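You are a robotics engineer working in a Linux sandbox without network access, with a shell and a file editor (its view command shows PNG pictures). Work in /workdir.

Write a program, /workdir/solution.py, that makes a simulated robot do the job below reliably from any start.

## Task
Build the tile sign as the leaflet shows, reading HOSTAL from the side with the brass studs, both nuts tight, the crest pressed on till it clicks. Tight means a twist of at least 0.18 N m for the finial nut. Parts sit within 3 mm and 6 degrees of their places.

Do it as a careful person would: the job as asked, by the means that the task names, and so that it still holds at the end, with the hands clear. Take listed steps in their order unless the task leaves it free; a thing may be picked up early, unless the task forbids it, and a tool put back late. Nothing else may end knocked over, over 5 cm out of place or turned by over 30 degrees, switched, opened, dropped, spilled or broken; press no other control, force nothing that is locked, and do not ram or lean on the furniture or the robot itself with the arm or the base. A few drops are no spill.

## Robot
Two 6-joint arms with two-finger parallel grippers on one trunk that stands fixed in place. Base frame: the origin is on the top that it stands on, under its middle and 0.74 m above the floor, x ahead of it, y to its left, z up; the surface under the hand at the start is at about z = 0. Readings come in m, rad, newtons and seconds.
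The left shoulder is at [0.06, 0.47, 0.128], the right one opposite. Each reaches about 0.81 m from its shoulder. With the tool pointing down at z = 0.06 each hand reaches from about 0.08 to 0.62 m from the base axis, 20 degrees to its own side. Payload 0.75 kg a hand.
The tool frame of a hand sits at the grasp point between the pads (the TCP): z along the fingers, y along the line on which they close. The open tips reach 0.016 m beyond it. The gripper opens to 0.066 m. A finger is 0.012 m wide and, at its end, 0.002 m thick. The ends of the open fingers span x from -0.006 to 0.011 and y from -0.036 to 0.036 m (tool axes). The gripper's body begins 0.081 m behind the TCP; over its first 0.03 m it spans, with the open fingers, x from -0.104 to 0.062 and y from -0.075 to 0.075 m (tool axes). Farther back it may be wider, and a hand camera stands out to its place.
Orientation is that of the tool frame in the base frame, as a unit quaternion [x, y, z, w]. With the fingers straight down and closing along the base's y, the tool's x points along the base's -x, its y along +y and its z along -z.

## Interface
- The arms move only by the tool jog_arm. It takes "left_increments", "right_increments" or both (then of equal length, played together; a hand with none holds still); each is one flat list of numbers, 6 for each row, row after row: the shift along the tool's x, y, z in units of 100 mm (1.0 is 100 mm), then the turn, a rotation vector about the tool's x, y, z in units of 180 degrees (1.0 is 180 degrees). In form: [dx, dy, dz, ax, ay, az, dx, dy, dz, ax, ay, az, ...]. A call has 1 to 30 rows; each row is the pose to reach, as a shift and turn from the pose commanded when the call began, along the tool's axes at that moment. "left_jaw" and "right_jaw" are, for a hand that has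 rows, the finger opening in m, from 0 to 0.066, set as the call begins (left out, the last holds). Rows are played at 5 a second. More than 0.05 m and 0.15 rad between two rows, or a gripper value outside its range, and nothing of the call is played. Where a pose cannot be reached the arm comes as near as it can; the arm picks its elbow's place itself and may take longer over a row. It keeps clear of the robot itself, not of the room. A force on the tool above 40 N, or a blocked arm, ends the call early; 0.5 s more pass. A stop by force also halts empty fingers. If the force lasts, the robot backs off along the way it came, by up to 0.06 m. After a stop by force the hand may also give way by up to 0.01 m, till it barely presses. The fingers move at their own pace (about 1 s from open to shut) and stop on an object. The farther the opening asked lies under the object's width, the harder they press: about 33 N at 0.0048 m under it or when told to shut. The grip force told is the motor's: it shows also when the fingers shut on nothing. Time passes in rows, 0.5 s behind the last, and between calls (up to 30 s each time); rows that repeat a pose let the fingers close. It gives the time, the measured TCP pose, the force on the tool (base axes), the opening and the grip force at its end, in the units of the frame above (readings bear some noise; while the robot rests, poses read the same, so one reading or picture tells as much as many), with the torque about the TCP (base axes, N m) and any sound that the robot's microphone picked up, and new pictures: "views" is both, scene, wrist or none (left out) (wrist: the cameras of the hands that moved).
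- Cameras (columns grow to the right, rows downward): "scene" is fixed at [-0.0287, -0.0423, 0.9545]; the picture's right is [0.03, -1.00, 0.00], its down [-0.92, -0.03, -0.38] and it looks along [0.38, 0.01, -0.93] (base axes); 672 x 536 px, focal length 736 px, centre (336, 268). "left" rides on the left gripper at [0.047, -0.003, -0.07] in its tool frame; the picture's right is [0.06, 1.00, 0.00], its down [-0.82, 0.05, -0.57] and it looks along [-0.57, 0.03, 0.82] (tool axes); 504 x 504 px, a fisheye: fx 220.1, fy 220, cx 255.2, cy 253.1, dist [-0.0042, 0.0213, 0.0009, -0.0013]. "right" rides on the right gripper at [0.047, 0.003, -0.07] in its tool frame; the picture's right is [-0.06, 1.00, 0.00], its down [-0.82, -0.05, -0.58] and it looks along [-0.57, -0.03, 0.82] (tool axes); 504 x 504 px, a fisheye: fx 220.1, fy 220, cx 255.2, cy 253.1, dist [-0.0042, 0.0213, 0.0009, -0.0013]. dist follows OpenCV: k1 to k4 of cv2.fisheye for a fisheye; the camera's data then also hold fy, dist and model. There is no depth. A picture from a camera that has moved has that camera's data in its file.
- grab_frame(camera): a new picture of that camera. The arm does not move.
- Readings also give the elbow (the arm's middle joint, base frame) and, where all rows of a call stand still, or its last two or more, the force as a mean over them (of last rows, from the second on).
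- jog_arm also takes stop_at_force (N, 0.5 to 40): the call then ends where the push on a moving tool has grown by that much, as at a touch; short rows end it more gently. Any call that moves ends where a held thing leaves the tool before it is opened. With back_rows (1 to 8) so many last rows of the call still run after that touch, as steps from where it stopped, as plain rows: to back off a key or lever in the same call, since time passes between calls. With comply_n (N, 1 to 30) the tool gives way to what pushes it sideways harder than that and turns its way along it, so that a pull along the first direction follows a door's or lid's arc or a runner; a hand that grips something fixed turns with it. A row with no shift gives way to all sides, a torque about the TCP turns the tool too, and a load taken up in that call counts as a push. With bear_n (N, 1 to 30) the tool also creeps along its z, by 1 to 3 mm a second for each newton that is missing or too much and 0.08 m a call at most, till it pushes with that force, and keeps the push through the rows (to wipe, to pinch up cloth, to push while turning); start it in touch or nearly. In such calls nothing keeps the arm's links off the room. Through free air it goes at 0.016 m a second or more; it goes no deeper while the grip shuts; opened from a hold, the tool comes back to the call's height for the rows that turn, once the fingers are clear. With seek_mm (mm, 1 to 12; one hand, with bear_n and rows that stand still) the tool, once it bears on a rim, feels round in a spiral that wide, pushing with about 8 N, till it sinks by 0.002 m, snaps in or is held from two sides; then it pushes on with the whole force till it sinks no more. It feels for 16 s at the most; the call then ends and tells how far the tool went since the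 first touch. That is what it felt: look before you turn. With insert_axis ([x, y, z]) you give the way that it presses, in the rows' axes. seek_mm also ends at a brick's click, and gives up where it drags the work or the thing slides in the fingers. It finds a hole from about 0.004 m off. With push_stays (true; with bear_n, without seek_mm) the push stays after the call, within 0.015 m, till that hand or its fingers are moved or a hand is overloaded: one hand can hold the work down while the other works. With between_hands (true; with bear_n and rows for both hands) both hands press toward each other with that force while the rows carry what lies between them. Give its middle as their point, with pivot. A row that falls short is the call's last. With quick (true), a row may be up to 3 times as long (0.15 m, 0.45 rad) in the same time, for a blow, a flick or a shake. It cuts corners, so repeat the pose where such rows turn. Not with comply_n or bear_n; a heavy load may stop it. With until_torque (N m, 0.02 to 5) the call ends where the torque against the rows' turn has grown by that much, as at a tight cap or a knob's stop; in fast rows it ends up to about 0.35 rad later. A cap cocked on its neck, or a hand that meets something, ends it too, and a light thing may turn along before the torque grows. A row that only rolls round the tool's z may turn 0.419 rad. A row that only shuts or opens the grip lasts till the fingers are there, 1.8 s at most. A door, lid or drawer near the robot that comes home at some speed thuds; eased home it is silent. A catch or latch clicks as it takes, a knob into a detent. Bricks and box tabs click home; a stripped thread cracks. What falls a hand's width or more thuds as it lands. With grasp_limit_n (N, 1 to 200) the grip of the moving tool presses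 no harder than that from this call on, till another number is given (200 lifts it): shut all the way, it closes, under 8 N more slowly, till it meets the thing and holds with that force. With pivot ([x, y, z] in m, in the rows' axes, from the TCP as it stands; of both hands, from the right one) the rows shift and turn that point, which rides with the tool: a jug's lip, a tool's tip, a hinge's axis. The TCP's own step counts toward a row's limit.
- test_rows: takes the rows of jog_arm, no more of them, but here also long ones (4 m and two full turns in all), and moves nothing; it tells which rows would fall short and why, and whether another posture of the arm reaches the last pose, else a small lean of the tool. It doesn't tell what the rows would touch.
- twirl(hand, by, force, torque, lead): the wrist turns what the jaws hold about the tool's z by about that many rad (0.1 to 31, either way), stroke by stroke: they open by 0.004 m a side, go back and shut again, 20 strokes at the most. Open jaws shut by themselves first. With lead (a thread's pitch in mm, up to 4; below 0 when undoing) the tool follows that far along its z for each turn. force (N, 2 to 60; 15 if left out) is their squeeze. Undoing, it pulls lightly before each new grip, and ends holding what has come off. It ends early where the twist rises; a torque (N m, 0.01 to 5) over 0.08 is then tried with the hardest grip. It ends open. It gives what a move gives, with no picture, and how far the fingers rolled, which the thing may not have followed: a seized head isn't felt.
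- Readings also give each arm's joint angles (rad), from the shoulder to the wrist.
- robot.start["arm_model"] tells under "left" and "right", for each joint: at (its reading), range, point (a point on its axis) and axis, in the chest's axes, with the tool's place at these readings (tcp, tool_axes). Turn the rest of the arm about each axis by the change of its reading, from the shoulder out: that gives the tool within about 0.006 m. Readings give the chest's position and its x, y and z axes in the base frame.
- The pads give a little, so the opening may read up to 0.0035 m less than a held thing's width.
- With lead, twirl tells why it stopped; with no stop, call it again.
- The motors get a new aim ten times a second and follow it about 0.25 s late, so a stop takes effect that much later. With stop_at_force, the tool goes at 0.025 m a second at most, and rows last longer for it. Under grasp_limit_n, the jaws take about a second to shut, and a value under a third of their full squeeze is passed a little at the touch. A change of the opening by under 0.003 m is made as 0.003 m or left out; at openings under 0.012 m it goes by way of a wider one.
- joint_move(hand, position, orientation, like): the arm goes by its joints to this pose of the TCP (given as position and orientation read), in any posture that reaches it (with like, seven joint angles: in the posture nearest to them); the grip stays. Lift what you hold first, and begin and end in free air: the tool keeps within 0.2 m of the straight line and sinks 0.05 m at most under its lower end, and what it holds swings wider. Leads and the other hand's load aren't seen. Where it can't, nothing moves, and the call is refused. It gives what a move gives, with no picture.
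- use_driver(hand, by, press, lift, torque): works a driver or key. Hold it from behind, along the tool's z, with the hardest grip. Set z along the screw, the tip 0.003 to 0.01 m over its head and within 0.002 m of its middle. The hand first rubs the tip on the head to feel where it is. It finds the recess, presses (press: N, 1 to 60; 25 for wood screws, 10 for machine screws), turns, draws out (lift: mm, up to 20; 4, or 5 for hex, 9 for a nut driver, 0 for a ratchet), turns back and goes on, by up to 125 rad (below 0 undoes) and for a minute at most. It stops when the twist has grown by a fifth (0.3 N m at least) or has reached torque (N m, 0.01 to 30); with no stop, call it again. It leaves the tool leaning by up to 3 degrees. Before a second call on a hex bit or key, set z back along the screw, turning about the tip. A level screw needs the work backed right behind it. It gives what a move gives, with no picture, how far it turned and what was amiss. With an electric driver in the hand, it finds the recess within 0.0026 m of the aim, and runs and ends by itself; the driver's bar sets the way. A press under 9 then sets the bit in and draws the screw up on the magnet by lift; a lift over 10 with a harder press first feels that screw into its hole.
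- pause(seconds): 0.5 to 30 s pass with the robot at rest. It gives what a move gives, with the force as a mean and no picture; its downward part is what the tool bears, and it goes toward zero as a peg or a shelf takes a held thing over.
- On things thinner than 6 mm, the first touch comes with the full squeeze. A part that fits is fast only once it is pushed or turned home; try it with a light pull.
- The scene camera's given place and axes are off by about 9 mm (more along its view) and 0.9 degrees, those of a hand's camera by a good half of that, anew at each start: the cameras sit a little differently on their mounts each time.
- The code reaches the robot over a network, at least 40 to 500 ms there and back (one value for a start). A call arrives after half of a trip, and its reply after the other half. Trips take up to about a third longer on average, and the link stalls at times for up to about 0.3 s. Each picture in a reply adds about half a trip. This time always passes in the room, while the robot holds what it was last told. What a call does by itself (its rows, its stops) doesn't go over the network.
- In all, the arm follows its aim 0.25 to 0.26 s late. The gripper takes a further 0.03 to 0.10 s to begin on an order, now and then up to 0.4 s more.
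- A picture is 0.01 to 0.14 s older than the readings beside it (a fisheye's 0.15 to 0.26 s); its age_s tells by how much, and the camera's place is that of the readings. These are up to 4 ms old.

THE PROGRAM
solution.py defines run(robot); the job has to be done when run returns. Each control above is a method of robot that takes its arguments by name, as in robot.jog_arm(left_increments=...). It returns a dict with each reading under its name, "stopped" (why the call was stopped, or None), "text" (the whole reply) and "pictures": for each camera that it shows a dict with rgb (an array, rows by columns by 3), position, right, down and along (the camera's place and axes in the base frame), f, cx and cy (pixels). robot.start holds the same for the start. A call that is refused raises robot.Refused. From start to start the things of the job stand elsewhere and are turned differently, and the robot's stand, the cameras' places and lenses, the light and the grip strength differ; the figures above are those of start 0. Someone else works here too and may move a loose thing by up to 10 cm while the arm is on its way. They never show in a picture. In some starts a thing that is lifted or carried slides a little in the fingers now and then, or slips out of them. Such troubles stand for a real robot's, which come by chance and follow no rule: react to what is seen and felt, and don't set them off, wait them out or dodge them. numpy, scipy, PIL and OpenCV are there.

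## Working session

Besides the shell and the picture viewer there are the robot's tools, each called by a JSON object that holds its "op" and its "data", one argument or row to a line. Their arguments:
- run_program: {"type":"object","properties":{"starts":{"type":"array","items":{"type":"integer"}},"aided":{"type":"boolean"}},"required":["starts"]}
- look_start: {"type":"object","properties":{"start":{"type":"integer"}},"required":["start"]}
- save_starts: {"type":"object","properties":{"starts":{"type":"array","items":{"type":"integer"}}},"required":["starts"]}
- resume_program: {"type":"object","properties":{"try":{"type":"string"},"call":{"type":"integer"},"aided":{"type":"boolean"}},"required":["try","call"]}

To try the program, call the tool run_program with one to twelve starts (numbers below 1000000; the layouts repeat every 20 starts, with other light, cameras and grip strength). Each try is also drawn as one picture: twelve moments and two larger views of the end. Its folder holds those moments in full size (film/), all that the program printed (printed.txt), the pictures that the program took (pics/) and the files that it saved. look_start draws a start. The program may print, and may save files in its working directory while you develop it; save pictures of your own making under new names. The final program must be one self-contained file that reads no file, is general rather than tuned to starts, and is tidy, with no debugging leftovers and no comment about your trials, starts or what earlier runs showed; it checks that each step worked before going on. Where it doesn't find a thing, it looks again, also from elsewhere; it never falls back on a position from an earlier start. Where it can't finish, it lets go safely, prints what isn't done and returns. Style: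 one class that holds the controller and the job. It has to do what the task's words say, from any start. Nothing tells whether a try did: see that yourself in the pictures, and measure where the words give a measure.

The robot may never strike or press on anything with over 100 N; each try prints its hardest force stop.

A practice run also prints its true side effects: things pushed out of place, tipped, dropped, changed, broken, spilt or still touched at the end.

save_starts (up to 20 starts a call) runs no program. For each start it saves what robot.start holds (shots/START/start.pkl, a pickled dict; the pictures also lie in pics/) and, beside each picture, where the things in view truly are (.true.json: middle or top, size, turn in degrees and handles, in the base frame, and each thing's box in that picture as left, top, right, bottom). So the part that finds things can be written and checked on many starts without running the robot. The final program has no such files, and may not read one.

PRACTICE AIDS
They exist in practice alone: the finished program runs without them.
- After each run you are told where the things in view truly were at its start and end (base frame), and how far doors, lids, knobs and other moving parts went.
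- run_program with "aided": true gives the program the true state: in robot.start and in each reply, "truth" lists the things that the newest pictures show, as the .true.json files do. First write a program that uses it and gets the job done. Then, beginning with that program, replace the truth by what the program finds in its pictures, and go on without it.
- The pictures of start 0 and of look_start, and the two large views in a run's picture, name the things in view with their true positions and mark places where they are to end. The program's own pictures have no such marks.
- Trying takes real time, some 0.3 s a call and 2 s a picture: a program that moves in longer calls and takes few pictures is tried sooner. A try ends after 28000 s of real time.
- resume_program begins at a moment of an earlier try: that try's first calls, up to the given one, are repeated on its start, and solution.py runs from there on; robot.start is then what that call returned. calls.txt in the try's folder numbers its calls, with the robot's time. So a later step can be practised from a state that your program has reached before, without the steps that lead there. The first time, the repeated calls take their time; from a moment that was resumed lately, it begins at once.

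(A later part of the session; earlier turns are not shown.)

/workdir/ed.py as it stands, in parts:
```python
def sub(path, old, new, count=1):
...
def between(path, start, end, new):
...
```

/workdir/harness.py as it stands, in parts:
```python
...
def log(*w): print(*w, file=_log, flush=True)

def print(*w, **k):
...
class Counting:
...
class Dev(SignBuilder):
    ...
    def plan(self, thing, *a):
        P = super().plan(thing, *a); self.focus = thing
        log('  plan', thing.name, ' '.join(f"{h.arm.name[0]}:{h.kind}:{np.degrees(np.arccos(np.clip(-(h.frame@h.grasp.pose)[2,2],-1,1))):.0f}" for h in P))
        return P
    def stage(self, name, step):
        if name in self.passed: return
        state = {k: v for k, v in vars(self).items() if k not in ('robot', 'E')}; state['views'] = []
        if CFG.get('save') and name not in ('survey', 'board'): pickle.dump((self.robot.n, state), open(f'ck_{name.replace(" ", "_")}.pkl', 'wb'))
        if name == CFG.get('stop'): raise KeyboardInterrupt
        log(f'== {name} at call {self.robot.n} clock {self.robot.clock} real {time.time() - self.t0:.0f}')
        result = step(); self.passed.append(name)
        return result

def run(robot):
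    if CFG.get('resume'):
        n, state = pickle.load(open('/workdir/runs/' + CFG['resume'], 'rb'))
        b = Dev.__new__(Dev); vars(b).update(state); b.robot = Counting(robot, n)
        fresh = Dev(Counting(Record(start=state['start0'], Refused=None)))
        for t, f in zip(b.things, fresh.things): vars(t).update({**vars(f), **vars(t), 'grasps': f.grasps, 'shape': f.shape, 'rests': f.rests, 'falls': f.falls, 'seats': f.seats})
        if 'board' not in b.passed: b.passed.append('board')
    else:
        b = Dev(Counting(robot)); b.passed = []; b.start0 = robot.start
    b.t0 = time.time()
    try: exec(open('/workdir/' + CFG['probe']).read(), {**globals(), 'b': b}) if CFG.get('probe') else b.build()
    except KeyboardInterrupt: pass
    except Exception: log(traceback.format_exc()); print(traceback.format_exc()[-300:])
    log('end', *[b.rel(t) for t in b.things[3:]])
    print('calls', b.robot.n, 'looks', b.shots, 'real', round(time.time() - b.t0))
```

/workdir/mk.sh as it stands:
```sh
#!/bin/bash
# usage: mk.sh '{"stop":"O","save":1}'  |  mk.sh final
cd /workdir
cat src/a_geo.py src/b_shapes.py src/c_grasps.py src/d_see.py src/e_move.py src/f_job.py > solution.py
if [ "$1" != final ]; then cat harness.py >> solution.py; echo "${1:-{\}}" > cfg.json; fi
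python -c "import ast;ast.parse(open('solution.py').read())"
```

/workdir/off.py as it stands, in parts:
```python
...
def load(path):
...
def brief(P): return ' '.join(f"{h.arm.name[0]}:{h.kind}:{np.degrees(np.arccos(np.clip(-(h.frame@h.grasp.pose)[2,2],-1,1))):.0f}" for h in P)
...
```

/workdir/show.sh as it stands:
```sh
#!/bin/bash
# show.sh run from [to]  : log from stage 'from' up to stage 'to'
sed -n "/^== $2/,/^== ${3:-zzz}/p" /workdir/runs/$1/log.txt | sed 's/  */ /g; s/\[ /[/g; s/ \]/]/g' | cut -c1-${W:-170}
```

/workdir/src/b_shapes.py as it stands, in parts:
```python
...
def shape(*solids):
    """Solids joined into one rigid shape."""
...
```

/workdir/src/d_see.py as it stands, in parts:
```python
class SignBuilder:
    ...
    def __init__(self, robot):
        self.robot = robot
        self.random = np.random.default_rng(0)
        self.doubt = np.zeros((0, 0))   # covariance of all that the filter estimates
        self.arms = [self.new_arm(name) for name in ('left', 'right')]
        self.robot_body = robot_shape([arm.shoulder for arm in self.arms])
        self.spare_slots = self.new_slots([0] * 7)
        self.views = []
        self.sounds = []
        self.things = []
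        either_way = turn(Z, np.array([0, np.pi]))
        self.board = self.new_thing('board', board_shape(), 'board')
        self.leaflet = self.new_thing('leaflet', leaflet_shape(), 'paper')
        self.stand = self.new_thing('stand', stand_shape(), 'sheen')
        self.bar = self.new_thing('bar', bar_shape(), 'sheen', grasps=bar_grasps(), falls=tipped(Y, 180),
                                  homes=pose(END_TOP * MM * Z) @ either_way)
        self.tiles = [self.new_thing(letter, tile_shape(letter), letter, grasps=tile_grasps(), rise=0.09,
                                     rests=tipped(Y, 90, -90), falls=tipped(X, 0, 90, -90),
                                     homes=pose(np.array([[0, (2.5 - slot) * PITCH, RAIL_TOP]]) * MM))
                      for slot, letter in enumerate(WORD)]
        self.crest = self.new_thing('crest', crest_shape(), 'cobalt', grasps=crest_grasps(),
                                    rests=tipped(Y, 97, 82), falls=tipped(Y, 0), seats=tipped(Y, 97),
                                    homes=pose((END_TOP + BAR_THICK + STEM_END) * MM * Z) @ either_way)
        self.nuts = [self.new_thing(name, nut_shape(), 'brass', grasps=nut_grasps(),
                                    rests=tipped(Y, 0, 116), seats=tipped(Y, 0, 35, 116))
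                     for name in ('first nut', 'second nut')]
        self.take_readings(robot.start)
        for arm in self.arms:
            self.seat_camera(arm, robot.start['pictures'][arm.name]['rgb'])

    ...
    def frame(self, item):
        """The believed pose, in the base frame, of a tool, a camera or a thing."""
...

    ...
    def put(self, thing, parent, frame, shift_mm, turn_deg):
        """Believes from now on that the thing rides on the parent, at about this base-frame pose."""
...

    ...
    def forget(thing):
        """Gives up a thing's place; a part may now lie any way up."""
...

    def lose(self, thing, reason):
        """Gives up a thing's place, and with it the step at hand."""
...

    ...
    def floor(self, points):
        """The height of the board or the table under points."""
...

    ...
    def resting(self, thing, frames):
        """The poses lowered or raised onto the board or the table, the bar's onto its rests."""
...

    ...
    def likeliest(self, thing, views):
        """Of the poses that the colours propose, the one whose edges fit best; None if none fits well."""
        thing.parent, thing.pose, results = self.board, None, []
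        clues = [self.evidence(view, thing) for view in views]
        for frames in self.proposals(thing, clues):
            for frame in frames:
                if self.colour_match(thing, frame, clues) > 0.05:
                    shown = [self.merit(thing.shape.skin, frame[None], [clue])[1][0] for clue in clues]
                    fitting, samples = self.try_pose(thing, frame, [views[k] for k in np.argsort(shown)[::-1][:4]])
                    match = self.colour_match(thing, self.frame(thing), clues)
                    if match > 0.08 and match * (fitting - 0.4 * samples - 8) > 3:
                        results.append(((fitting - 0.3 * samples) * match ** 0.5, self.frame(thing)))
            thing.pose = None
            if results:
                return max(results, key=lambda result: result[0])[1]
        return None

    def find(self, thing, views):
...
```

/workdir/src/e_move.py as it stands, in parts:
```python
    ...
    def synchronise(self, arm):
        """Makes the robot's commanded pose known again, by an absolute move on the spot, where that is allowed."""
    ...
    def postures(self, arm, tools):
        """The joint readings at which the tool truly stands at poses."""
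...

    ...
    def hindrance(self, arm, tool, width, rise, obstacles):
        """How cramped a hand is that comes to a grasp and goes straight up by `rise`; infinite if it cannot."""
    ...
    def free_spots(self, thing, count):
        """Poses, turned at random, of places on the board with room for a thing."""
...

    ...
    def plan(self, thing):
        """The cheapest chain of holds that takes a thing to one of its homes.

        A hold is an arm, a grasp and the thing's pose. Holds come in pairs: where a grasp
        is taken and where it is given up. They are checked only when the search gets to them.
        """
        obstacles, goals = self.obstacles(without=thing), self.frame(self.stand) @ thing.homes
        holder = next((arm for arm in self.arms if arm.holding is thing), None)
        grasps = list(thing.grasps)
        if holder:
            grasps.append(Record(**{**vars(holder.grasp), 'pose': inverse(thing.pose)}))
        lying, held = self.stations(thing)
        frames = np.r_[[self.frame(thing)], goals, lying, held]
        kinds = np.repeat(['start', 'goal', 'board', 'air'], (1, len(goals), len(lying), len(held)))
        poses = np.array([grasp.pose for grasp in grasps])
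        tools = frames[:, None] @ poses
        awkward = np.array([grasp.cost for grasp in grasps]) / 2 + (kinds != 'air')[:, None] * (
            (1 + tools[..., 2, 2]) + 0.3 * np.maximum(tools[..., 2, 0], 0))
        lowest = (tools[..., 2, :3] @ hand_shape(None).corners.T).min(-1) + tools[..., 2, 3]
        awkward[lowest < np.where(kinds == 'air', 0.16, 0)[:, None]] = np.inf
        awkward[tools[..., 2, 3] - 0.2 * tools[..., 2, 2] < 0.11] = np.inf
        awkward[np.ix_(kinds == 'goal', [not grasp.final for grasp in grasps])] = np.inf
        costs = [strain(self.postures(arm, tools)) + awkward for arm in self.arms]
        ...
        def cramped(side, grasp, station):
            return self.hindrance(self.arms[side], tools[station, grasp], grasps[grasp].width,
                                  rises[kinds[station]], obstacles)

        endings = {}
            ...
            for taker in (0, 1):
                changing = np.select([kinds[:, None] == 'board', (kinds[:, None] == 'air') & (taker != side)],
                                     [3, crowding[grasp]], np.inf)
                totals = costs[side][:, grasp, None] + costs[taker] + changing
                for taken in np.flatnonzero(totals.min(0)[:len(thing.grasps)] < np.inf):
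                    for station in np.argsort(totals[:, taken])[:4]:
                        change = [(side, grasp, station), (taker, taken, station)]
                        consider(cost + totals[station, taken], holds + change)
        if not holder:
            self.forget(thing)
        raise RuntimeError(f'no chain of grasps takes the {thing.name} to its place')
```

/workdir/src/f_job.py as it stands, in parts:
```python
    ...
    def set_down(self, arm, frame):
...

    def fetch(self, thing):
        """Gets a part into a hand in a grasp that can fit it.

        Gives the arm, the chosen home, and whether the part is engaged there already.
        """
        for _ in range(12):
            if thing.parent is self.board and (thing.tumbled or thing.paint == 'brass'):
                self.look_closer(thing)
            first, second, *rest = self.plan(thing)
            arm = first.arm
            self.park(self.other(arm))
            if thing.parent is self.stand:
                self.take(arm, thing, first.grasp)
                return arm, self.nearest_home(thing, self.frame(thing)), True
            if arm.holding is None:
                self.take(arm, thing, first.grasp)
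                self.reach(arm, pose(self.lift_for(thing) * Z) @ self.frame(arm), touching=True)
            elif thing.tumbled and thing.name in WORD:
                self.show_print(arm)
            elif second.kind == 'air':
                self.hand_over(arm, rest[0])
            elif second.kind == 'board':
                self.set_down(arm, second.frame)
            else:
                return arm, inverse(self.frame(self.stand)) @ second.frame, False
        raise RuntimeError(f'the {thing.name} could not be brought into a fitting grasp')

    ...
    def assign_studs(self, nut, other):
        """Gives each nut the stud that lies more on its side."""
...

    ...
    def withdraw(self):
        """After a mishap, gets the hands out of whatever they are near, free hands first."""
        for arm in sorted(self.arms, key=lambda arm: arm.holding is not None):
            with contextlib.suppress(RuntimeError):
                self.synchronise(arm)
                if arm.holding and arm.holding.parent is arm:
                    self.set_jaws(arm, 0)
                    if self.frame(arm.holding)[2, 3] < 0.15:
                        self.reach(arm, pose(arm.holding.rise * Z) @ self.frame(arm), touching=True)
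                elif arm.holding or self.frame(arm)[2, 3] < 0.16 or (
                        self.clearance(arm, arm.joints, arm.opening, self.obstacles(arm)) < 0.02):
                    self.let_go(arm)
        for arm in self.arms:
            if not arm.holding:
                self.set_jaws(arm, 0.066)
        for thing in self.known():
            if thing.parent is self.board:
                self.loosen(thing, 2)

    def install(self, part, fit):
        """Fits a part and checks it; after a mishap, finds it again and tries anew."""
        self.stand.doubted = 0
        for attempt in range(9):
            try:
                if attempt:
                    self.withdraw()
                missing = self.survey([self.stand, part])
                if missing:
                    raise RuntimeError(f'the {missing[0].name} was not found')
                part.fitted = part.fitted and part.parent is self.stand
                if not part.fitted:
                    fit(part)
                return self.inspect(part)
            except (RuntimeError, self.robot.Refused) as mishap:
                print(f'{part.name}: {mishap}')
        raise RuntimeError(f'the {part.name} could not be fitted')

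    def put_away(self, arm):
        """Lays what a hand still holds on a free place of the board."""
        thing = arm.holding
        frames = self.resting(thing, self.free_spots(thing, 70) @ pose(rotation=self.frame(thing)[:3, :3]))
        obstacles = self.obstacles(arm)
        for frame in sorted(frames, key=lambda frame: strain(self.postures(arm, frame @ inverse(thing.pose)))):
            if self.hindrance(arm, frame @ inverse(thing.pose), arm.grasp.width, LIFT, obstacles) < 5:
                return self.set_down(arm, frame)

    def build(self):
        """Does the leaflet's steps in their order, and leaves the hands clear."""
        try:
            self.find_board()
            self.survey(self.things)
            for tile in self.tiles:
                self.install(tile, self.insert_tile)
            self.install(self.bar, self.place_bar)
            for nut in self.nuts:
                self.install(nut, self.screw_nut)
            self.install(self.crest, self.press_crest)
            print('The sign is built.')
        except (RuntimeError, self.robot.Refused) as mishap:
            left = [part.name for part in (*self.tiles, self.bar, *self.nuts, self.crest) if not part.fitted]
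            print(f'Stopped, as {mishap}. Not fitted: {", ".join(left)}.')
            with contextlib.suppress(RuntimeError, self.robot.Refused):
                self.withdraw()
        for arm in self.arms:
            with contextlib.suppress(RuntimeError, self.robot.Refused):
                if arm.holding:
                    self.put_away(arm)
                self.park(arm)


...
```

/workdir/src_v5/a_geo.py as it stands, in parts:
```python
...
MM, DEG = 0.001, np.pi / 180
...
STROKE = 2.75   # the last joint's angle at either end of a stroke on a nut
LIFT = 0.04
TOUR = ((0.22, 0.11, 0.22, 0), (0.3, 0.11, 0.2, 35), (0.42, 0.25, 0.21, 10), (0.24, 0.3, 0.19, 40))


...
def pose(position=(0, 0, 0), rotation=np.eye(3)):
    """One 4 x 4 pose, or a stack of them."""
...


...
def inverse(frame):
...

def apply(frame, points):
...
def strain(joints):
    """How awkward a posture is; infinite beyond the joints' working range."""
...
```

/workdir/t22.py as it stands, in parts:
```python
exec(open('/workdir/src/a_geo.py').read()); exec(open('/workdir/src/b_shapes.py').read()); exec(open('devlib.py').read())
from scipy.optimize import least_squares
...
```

```bash
cd /workdir && W=190 ./show.sh 041_start200 'first nut at' | head -90
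```

```text
== first nut at call 442 clock 893.0 real 725
 #443 travel l to[217.4 361.9 255.7] q[-34. -31. 115. -1. 94. -37.] droop[2.1 -7.5 13.5 -0.5 -2. 3.7]
 #444 travel r to[382.6 -7.6 185.8] q[69. 35. 58. -45. 78. 84.] droop[3.4 21.2 10.7 4. 7.2 4.8]
 #445 look114 r stand:43/87 bar:84/178 bar@[-0.5 0.5 90.6][0.5 -0.4 -180.]
 #446 travel r to[482.3 -140.5 105.4] q[28. 27. 82. 35. 57. 86.] droop[-1. 19. 11.4 -5.4 4.5 0.4]
 #447 look115 r stand:56/450 bar:89/19 bar@[-0.5 0.5 90.6][0.6 -0.3 -180.]
 #448 travel r to[414.2 -50.9 187.5] q[59. 23. 72. -29. 63. 81.] droop[-2.4 17. 16.8 3.9 -2.1 -2.9]
 #449 look116 r stand:100/81 bar@[-0.6 0.5 90.5][-0.4 0.3 180.]
 find first nut [471.3 -18.9 11.9] [-0.02, 0.01, 1.0] 143 171
 find first nut [471.3 -18.8 11.8] [0.02, -0.01, 1.0] 121 150
 find first nut [462.2 -17.8 28.7] [-0.84, 0.05, -0.54] 75 128
 find first nut [465.3 -20.4 25.] [-0.83, 0.07, -0.56] 94 136
 find first nut [469.5 -26.1 28.1] [-0.79, 0.05, -0.61] 76 138
 find first nut [470.8 -26.9 27.5] [-0.84, -0.01, -0.54] 62 133
 find first nut [479.3 -24.3 28.] [-0.88, 0.02, -0.48] 55 156
 find first nut [482.6 -14. 27.9] [-0.85, 0.04, -0.52] 33 140
 find first nut [481.7 -10. 28.8] [-0.96, -0.05, -0.27] 46 184
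 find first nut [462.3 -15.5 29.2] [-0.84, -0.0, -0.54] 65 132
 plan first nut l:start:30 l:board:30 l:board:0 l:goal:0
 #450 travel r to[215.9 -361.9 257.9] q[35. -31. 114. -2. 94. 34.] droop[8.2 -10.5 8. -2.7 10. 9.7]
 #451 jaws l 44.0 -> 44.0 0.0N
 #452 travel l to[470.3 13.2 62.4] q[-40. 44. 55. -27. 61. 60.] droop[-0.6 23.2 6.2 6.3 4.5 -5.1]
 #453 look117 l stand:65/116 first:91/75
 #454 reach l by[2.7 -15. -7.] err[-0.8 0.1 -0.9][-0.2 0.1 -0.2] F[-4.6 4.1 0.]
 #455 look118 l stand:67/99 first:89/104
 #456 reach l by[-0.3 -11.3 -18.4] err[-1.1 1.1 -0.8][0.2 -0.1 0.2] F[-5. 3.6 0.7]
 #457 reach l by[0.6 -4. -4.4] err[0.9 -1.4 0.9][0. -0. -0.2] F[-5.8 4.5 -1.]
 #458 reach l by[-0.9 1.4 -0.9] err[-0.1 -1. -1.7][-0.1 -0.1 -0.] F[5.7 -4.6 0.3]
 #459 reach l by[0.1 1. 1.7] err[-1.5 1. -1.6][0.2 0.3 -0.1] F[5.3 -4.8 -1.2]
 #460 reach l by[1.5 -1. 1.6] err[2.6 0.1 4.4][-0.4 -0.3 0.3] F[-3.9 3.7 -0.4]
 #461 reach l by[-2.6 -0.1 -4.4] err[1. 0.8 -1.8][0. 0. -0.1] F[1.6 -0.7 3.7]
 #462 jaws l 0.0 -> 24.8 31.1N
 #463 reach l by[0. 0. 40.] err[-2. 0.6 -7.][0.9 0.4 0.] F[-0.1 -0.6 -3.3]
!! first nut: no chain of grasps takes the first nut to its place
 #466 jaws l 0.0 -> 24.8 30.7N
 #467 reach l by[0. 0. 40.] err[-1.3 0.9 -1.3][0.3 0.3 -0.1] F[-5.9 4.6 -2.8]
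 #468 jaws r 66.0 -> 65.6 0.1N
!! first nut: no chain of grasps takes the first nut to its place
 #471 jaws l 0.0 -> 24.8 31.7N
 #472 jaws r 66.0 -> 65.6 0.1N
!! first nut: no chain of grasps takes the first nut to its place
 #475 jaws l 0.0 -> 24.8 30.5N
 #476 jaws r 66.0 -> 65.6 0.2N
!! first nut: no chain of grasps takes the first nut to its place
 #479 jaws l 0.0 -> 24.8 31.0N
 #480 jaws r 66.0 -> 65.6 0.1N
!! first nut: no chain of grasps takes the first nut to its place
 #483 jaws l 0.0 -> 24.8 31.4N
 #484 jaws r 66.0 -> 65.6 0.1N
!! first nut: no chain of grasps takes the first nut to its place
 #487 jaws l 0.0 -> 24.8 31.3N
 #488 jaws r 66.0 -> 65.6 0.0N
!! first nut: no chain of grasps takes the first nut to its place
 #491 jaws l 0.0 -> 24.8 30.8N
 #492 jaws r 66.0 -> 65.6 0.0N
!! first nut: no chain of grasps takes the first nut to its place
 #495 jaws l 0.0 -> 24.8 30.7N
 #496 jaws r 66.0 -> 65.6 0.1N
!! first nut: no chain of grasps takes the first nut to its place
!! Stopped, as the first nut could not be fitted. Not fitted: first nut, second nut, crest.
 #499 jaws l 0.0 -> 24.8 31.1N
 #500 jaws r 66.0 -> 65.6 0.1N
 #502 travel l to[217.9 360.2 254.1] q[-34. -31. 115. -1. 94. -37.] droop[-2. 5.2 8.8 1.2 -2.5 -4.1]
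 #503 travel r to[222.6 -359.3 247.3] q[35. -31. 114. -2. 94. 34.] droop[3.1 -4.5 13. -1.9 -3.4 8.6]
end bar@[-0.6 0.6 90.5][0.4 -0.3 -180.] H@[0.7 140.4 14.5][0.1 -0.3 0.6] O@[0.2 84. 14.6][0.1 -0.1 -1.1] S@[0.3 27.8 14.7][-0.1 -0.2 -0.9] T@[-0. -28.3 14.6][0.1 -0.1 0.4] A@[0. -84.8 14.7][
!! calls 503 looks 118 real 1039
```

```bash
cd /workdir && grep -l Traceback runs/*/log.txt | tail; for f in $(grep -l Traceback runs/*/log.txt | tail -5); do grep -A30 Traceback $f | grep Error; done; cat t38.py t47.py; grep -h "^!!" runs/03[2-9]*/log.txt runs/04*/log.txt | grep -v "calls\|built" | sed 's/^!! [a-zA-Z ]*: //; s/the \(H\|O\|S\|T\|A\|L\) /the tile /; s/first \|second //' | cut -c1-90 | sort | uniq -c | sort -rn | head -40
```

```text
runs/016_start0/log.txt
runs/026_start27/log.txt
runs/031_start81/log.txt
runs/031_start82/log.txt
    raise RuntimeError(f'the fingers missed the {thing.name}')
RuntimeError: the fingers missed the first nut
    raise RuntimeError(f'a pose is out of the {arm.name} arm\'s reach')
RuntimeError: a pose is out of the right arm's reach
    raise RuntimeError(f'a pose is out of the {arm.name} arm\'s reach')
RuntimeError: a pose is out of the right arm's reach
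# offline: plans for parts dropped at random places
import os; os.environ['OPENBLAS_NUM_THREADS']='1'
from off import *
from multiprocessing import Pool
what=sys.argv[1]; N=int(sys.argv[2])
ck={'nut':'first_nut','crest':'crest','tile':'T','bar':'bar'}[what]
cks=sorted(glob.glob(f'runs/030_*/ck_{ck}.pkl'))
def one(seed):
    rng=np.random.default_rng(seed); f=cks[seed%len(cks)]; b=load(f[5:])
    t={'nut':b.nuts[0],'crest':b.crest,'tile':b.tiles[3],'bar':b.bar}[what]
    obs=b.obstacles(without=t)
    while True:
        rest=t.rests[-1] if what=='nut' else (t.rests+t.falls)[rng.integers(len(t.rests))] if what!='bar' else (t.rests+t.falls)[rng.integers(2)]
        fr=b.resting(t,(b.board.pose@pose(rng.uniform((-.15,-.38,0),(.15,.38,0)))@turn(Z,rng.uniform(-np.pi,np.pi))@rest)[None])[0]
        g=gap(t.shape,fr,obs)
        if g>1*MM: break
    b.put(t,b.board,fr,1,1)
    if what=='nut': b.assign_studs(t,b.nuts[1])
    out=f'{seed} {f[14:16]} {fr[:3,3]/MM} up{fr[2,:3].round(1)} gap{g/MM:.0f} '; t0=time.time(); steps=0
    for step in range(12):
        try: P=b.plan(t)
        except RuntimeError: return out+'FAIL',0,0
        if step==0: out+=brief(P)+f' {time.time()-t0:.1f}s | '
        a=P[0].arm; noise=rng.normal(size=6)*(1*MM,0,1*MM,0,3*DEG,0)
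        if a.holding is None:
            a.joints=b.postures(a,b.frame(t)@P[0].grasp.pose); a.holding,a.grasp=t,P[0].grasp; b.put(t,a,b.frame(a)@nudge(inverse(P[0].grasp.pose),noise),1,1); out+='take '
        elif P[1].kind=='air':
            c=P[2].arm; a.holding=None; c.joints=b.postures(c,P[2].frame@P[2].grasp.pose); c.holding,c.grasp=t,P[2].grasp; b.put(t,c,b.frame(c)@nudge(inverse(P[2].grasp.pose),noise),1,1); out+='air '
        elif P[1].kind=='board' and what=='nut' and P[1].frame[2,2]>0.7:
            a.holding=None; b.put(t,b.board,b.resting(t,pose(P[1].frame[:3,3])[None])[0],1,1); out+='tip '
        elif P[1].kind=='board':
            a.holding=None; b.put(t,b.board,P[1].frame,1,1); out+='down '
        else: return out+'OK',1,step
    return out+'LOOP',0,0
with Pool(2) as p: R=p.map(one,range(N))
for r in R:
    if not r[1] or len(sys.argv)>3: print(r[0])
print(sum(r[1] for r in R),'of',N,'steps',np.bincount([r[2] for r in R]))
import os; os.environ['OPENBLAS_NUM_THREADS']='1'
from off import *
import re
from multiprocessing import Pool
cv2.setNumThreads(1)
np.set_printoptions(suppress=True, precision=2, linewidth=200)
def events():
    for run in sorted(os.listdir('runs')):
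        f=f'runs/{run}/log.txt'
        if not os.path.exists(f) or run<'029': continue
        L=open(f).read().split('\n')
        for i,l in enumerate(L):
            m=re.match(r'!! (.*): the (.*) slipped out',l)
            if m:
                looks=[]
                for k in L[i+1:]:
                    q=re.search(r'look(\d+)',k)
                    if q: looks.append(int(q[1]))
                    if ' find ' in k: break
                yield run,m[1],looks
def one(e):
    run,name,looks=e
    b=load(f'{run}/ck_{name.replace(" ","_")}.pkl'); t=[t for t in b.things if t.name==name][0]
    b.leaflet.pose=None; t.pose=None; t.tumbled=True; t.brought=t.homes is not None; b.views=[]
    for k in looks: feed(b,run,k,.066)
    b.find(b.leaflet,b.views); out=[]; t0=time.time()
    for seed in range(2):
        b.random=np.random.default_rng(seed); t.tumbled=True
        if b.find(t,b.views):
            f=b.frame(t); c=apply(f,t.shape.centres[0])/MM
            n=[(E.fitting|E.visible).sum()*np.array([1,0])+[0,len(E.fitting)] for E in (b.fit_alone(t,v) for v in b.views)]
            n=np.sum(n,0); out.append(f'{c.round().astype(int)} {f[2,:3]} {n[0]/n[1]:.2f}/{n[1]}')
        else: out.append('none!!')
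    return f'{run} {name[:5]:5} {len(looks)} '+' | '.join(out)+f' {(time.time()-t0)/2:.0f}s'
ev=[e for e in events() if len(sys.argv)<2 or any(a in e[0] for a in sys.argv[1:])]
with Pool(2) as p:
    for r in p.imap(one,ev): print(r,flush=True)
     18 no chain of grasps takes the crest to its place
     17 no chain of grasps takes the nut to its place
      9 the tile slipped out of the fingers
      6 the tile is not where it seemed to be
      6 the nut is not where it was seen
      4 the tile was not found
      4 the fingers slid off the nut
      4 no chain of grasps takes the bar to its place
      3 there is no free way for the left arm
      3 the nut slipped out of the fingers
      3 the bar slipped out of the fingers
      2 the right arm fell short of its aim
      2 the left arm was stopped: stopped in row 8 (left hand): the force on the tool passed its l
      2 a pose is out of the left arm's reach
      2 !! Stopped, as the crest could not be fitted. Not fitted: crest.
      2 !! Stopped, as the board was not found. Not fitted: H, O, S, T, A, L, bar, nut, second nut
      1 there is no room to take the tile this way
      1 there is no room to take the nut this way
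      1 the tile would not go in
      1 the tile is not where it was seen
      1 the left arm was stopped: stopped in row 9 (left hand): the force on the tool passed its l
      1 the left arm was stopped: stopped in row 7 (left hand): the force on the tool passed its l
      1 the left arm was stopped: stopped in row 6 (left hand): the force on the tool passed its l
      1 the crest would not go in
      1 the crest slipped out of the fingers
      1 !! Stopped, as the tile could not be fitted. Not fitted: O, S, T, A, L, bar, nut, second n
      1 !! Stopped, as the nut could not be fitted. Not fitted: second nut, crest.
      1 !! Stopped, as the nut could not be fitted. Not fitted: first nut, second nut, crest.
```

```bash
cd /workdir && cp -r src src_v6 && cat > /tmp/e.py <<'EOF'
from ed import *
sub('e_move.py', '''            return self.hindrance(self.arms[side], tools[station, grasp], grasps[grasp].width,
                                  rises[kinds[station]], obstacles)
''', '''            short = SHORT * (kinds[station] == 'board' and grasp == len(thing.grasps))
            return self.hindrance(self.arms[side], pose(short * Z) @ tools[station, grasp], grasps[grasp].width,
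                                  rises[kinds[station]], obstacles)
''')
sub('a_geo.py', "LIFT = 0.04\n", "LIFT = 0.04\nSHORT = 0.006   # how far above the board a thing may be let go if the fingers reach below it\n")
sub('e_move.py', '''        if not holder:
            self.forget(thing)
        raise RuntimeError(f'no chain of grasps takes the {thing.name} to its place')
''', '''        if holder:
            self.put_away(holder)
        if thing.parent is not holder:
            self.forget(thing)
        raise RuntimeError(f'no chain of grasps takes the {thing.name} to its place')
''')
sub('d_see.py', '''                        results.append(((fitting - 0.3 * samples) * match ** 0.5, self.frame(thing)))
''', '''                        corners = apply(self.frame(thing), thing.shape.corners)
                        sunk = (self.floor(corners) - corners[:, 2]).max() > 7 * MM
                        results.append(((fitting - 0.3 * samples) * match ** 0.5 / (1 + sunk), self.frame(thing)))
''')
EOF
PYTHONPATH=. python /tmp/e.py; grep -n "no chain" runs/03[2-9]*/log.txt runs/04*/log.txt | cut -d: -f1 | uniq -c
```

```text
      9 runs/040_start108/log.txt
      9 runs/040_start146/log.txt
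      9 runs/041_start200/log.txt
      4 runs/041_start203/log.txt
      8 runs/041_start204/log.txt
```

```bash
cd /workdir && cat > /tmp/e.py <<'EOF'
from ed import *
sub('e_move.py', '''        if holder:
            self.put_away(holder)
        if thing.parent is not holder:
            self.forget(thing)
        raise RuntimeError(f'no chain of grasps takes the {thing.name} to its place')
''', '''        return None
''')
sub('e_move.py', '''        """The cheapest chain of holds that takes a thing to one of its homes.
''', '''        """The cheapest chain of holds that takes a thing to one of its homes; None if there is none.
''')
sub('f_job.py', '''            first, second, *rest = self.plan(thing)
''', '''            holds = self.plan(thing)
            if holds is None:
                if hasattr(thing.parent, 'shoulder'):
                    self.put_away(thing.parent)
                self.lose(thing, f'no chain of grasps takes the {thing.name} to its place')
            first, second, *rest = holds
''')
between('f_job.py', '    def put_away(self, arm):', '    def build(self):', '')
sub('f_job.py', '''    def fetch(self, thing):''', '''    def put_away(self, arm):
        """Lays what a hand holds on a free place of the board, if possible in a way in which it rests."""
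        thing, obstacles = arm.holding, self.obstacles(arm)
        for rest in (*thing.rests, pose(rotation=self.frame(thing)[:3, :3]), *thing.falls):
            frames = self.resting(thing, self.free_spots(thing, 70) @ rest)
            tools = pose(SHORT * Z) @ frames @ inverse(thing.pose)
            for k in np.argsort(strain(self.postures(arm, tools))):
                if self.hindrance(arm, tools[k], arm.grasp.width, LIFT, obstacles) < 5:
                    return self.set_down(arm, frames[k])
        raise RuntimeError(f'there is no place to lay the {thing.name} down')

    def fetch(self, thing):''')
sub('/workdir/harness.py', '''        log('  plan', thing.name, ' '.join(f"{h.arm.name[0]}:{h.kind}:{np.degrees(np.arccos(np.clip(-(h.frame@h.grasp.pose)[2,2],-1,1))):.0f}" for h in P))''', '''        log('  plan', thing.name, ' '.join(f"{h.arm.name[0]}:{h.kind}:{np.degrees(np.arccos(np.clip(-(h.frame@h.grasp.pose)[2,2],-1,1))):.0f}" for h in P or ()))''')
sub('/workdir/t38.py', '''        try: P=b.plan(t)
        except RuntimeError: return out+'FAIL',0,0
''', '''        P=b.plan(t)
        if P is None: return out+'FAIL',0,0
''')
EOF
PYTHONPATH=. python /tmp/e.py; cat > t49.py <<'EOF'
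# offline: held nut at a deep/shallow slanted grasp: plan and put_away
import os; os.environ['OPENBLAS_NUM_THREADS']='1'
from off import *
b=load('041_start200/ck_first_nut.pkl'); t=b.nuts[0]; b.assign_studs(t,b.nuts[1])
fr=b.frame(t)
for deep in (0,2,4,6):
    b.put(t,b.board,fr,1,1); b.arms[0].holding=b.arms[1].holding=None
    P=b.plan(t); a=P[0].arm
    tool=pose(-deep*MM*Z)@fr@P[0].grasp.pose
    a.joints=b.postures(a,pose(.04*Z)@tool); a.holding,a.grasp=t,P[0].grasp; b.put(t,a,pose(.04*Z)@fr,1,1)
    Q=b.plan(t)
    b.set_down=lambda arm,frame: frame
    try: pa=b.put_away(a)[:3,2:].T
    except RuntimeError as e: pa=e
    print(deep,brief(P),'|',Q and brief(Q),pa)
EOF
python t49.py
```

```text
0 r:start:30 r:board:30 l:board:0 l:goal:0 | r:start:30 r:board:30 l:board:0 l:goal:0 [[0.    0.    1.   ]
 [0.219 0.158 0.012]]
2 r:start:30 r:board:30 l:board:0 l:goal:0 | r:start:30 r:board:30 l:board:0 l:goal:0 [[0.    0.    1.   ]
 [0.216 0.165 0.012]]
4 r:start:30 r:board:30 l:board:0 l:goal:0 | r:start:30 r:board:30 l:board:0 l:goal:0 [[0.    0.    1.   ]
 [0.229 0.031 0.012]]
6 r:start:30 r:board:30 l:board:0 l:goal:0 | r:start:30 r:board:30 l:board:0 l:goal:0 [[ 0.     0.     1.   ]
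 [ 0.266 -0.054  0.012]]
```

```bash
cd /workdir && cat > /tmp/e.py <<'EOF'
from ed import *
sub('d_see.py', '''        self.robot = robot
''', '''        self.robot = robot
        self.mishaps = (RuntimeError, ValueError, robot.Refused)
''')
sub('f_job.py', 'except (RuntimeError, self.robot.Refused) as', 'except self.mishaps as', 5)
sub('f_job.py', 'contextlib.suppress(RuntimeError, self.robot.Refused)', 'contextlib.suppress(*self.mishaps)', 5)
sub('f_job.py', '''            with contextlib.suppress(RuntimeError):
                self.synchronise(arm)''', '''            with contextlib.suppress(*self.mishaps):
                self.synchronise(arm)''')
sub('/workdir/harness.py', "if k not in ('robot', 'E')}", "if k not in ('robot', 'E', 'mishaps')}")
sub('/workdir/harness.py', "b.robot = Counting(robot, n)\n", "b.robot = Counting(robot, n); b.mishaps = (RuntimeError, robot.Refused)\n")
sub('/workdir/harness.py', "b = Dev(Counting(robot)); b.passed = []", "b = Dev(Counting(robot)); b.mishaps = (RuntimeError, robot.Refused); b.passed = []")
EOF
PYTHONPATH=. python /tmp/e.py; (time python t47.py start203 start108) 2>&1 | tail; python t38.py tile 40
```

```text
040_start108 bar   10 [262 -89  26] [-0.05  0.    1.  ] 0.97/1247 | [262 -89  26] [ 0.06 -0.    1.  ] 0.97/1253 6s
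041_start108 S     10 [ 365 -403   28] [ 0.95  0.23 -0.21] 0.82/180 | [131   2   8] [ 0.99 -0.09 -0.05] 0.50/232 17s
041_start203 A     10 [414 196  30] [-1.   -0.01 -0.01] 0.93/572 | [414 196  30] [-1.   -0.01 -0.01] 0.93/571 10s
041_start203 bar   10 [295 -75  16] [-0.07 -0.    1.  ] 0.97/1534 | [295 -75  16] [-0.06 -0.    1.  ] 0.97/1534 6s

real	0m55.922s
user	1m35.950s
sys	0m1.033s
6 67 [460.218 187.432  15.681] up[-1.  0.  0.] gap11 FAIL
8 50 [481.965 -53.201  16.496] up[ 1. -0.  0.] gap3 FAIL
12 62 [188.573  69.191  16.582] up[-1. -0.  0.] gap5 FAIL
17 56 [430.024   7.239  16.041] up[-1. -0. -0.] gap4 FAIL
23 78 [ 465.465 -299.658   16.181] up[1. 0. 0.] gap4 FAIL
33 56 [ 293.114 -329.278   16.345] up[ 1. -0.  0.] gap27 FAIL
34 of 40 steps [ 6  0 28  5  0  0  1]
```

```bash
cd /workdir && awk 'length>120' src/*.py; ./mk.sh final && python -m pyflakes solution.py 2>&1 | head; wc -l solution.py
```

```text
python3.13: No module named pyflakes
1851 solution.py
```

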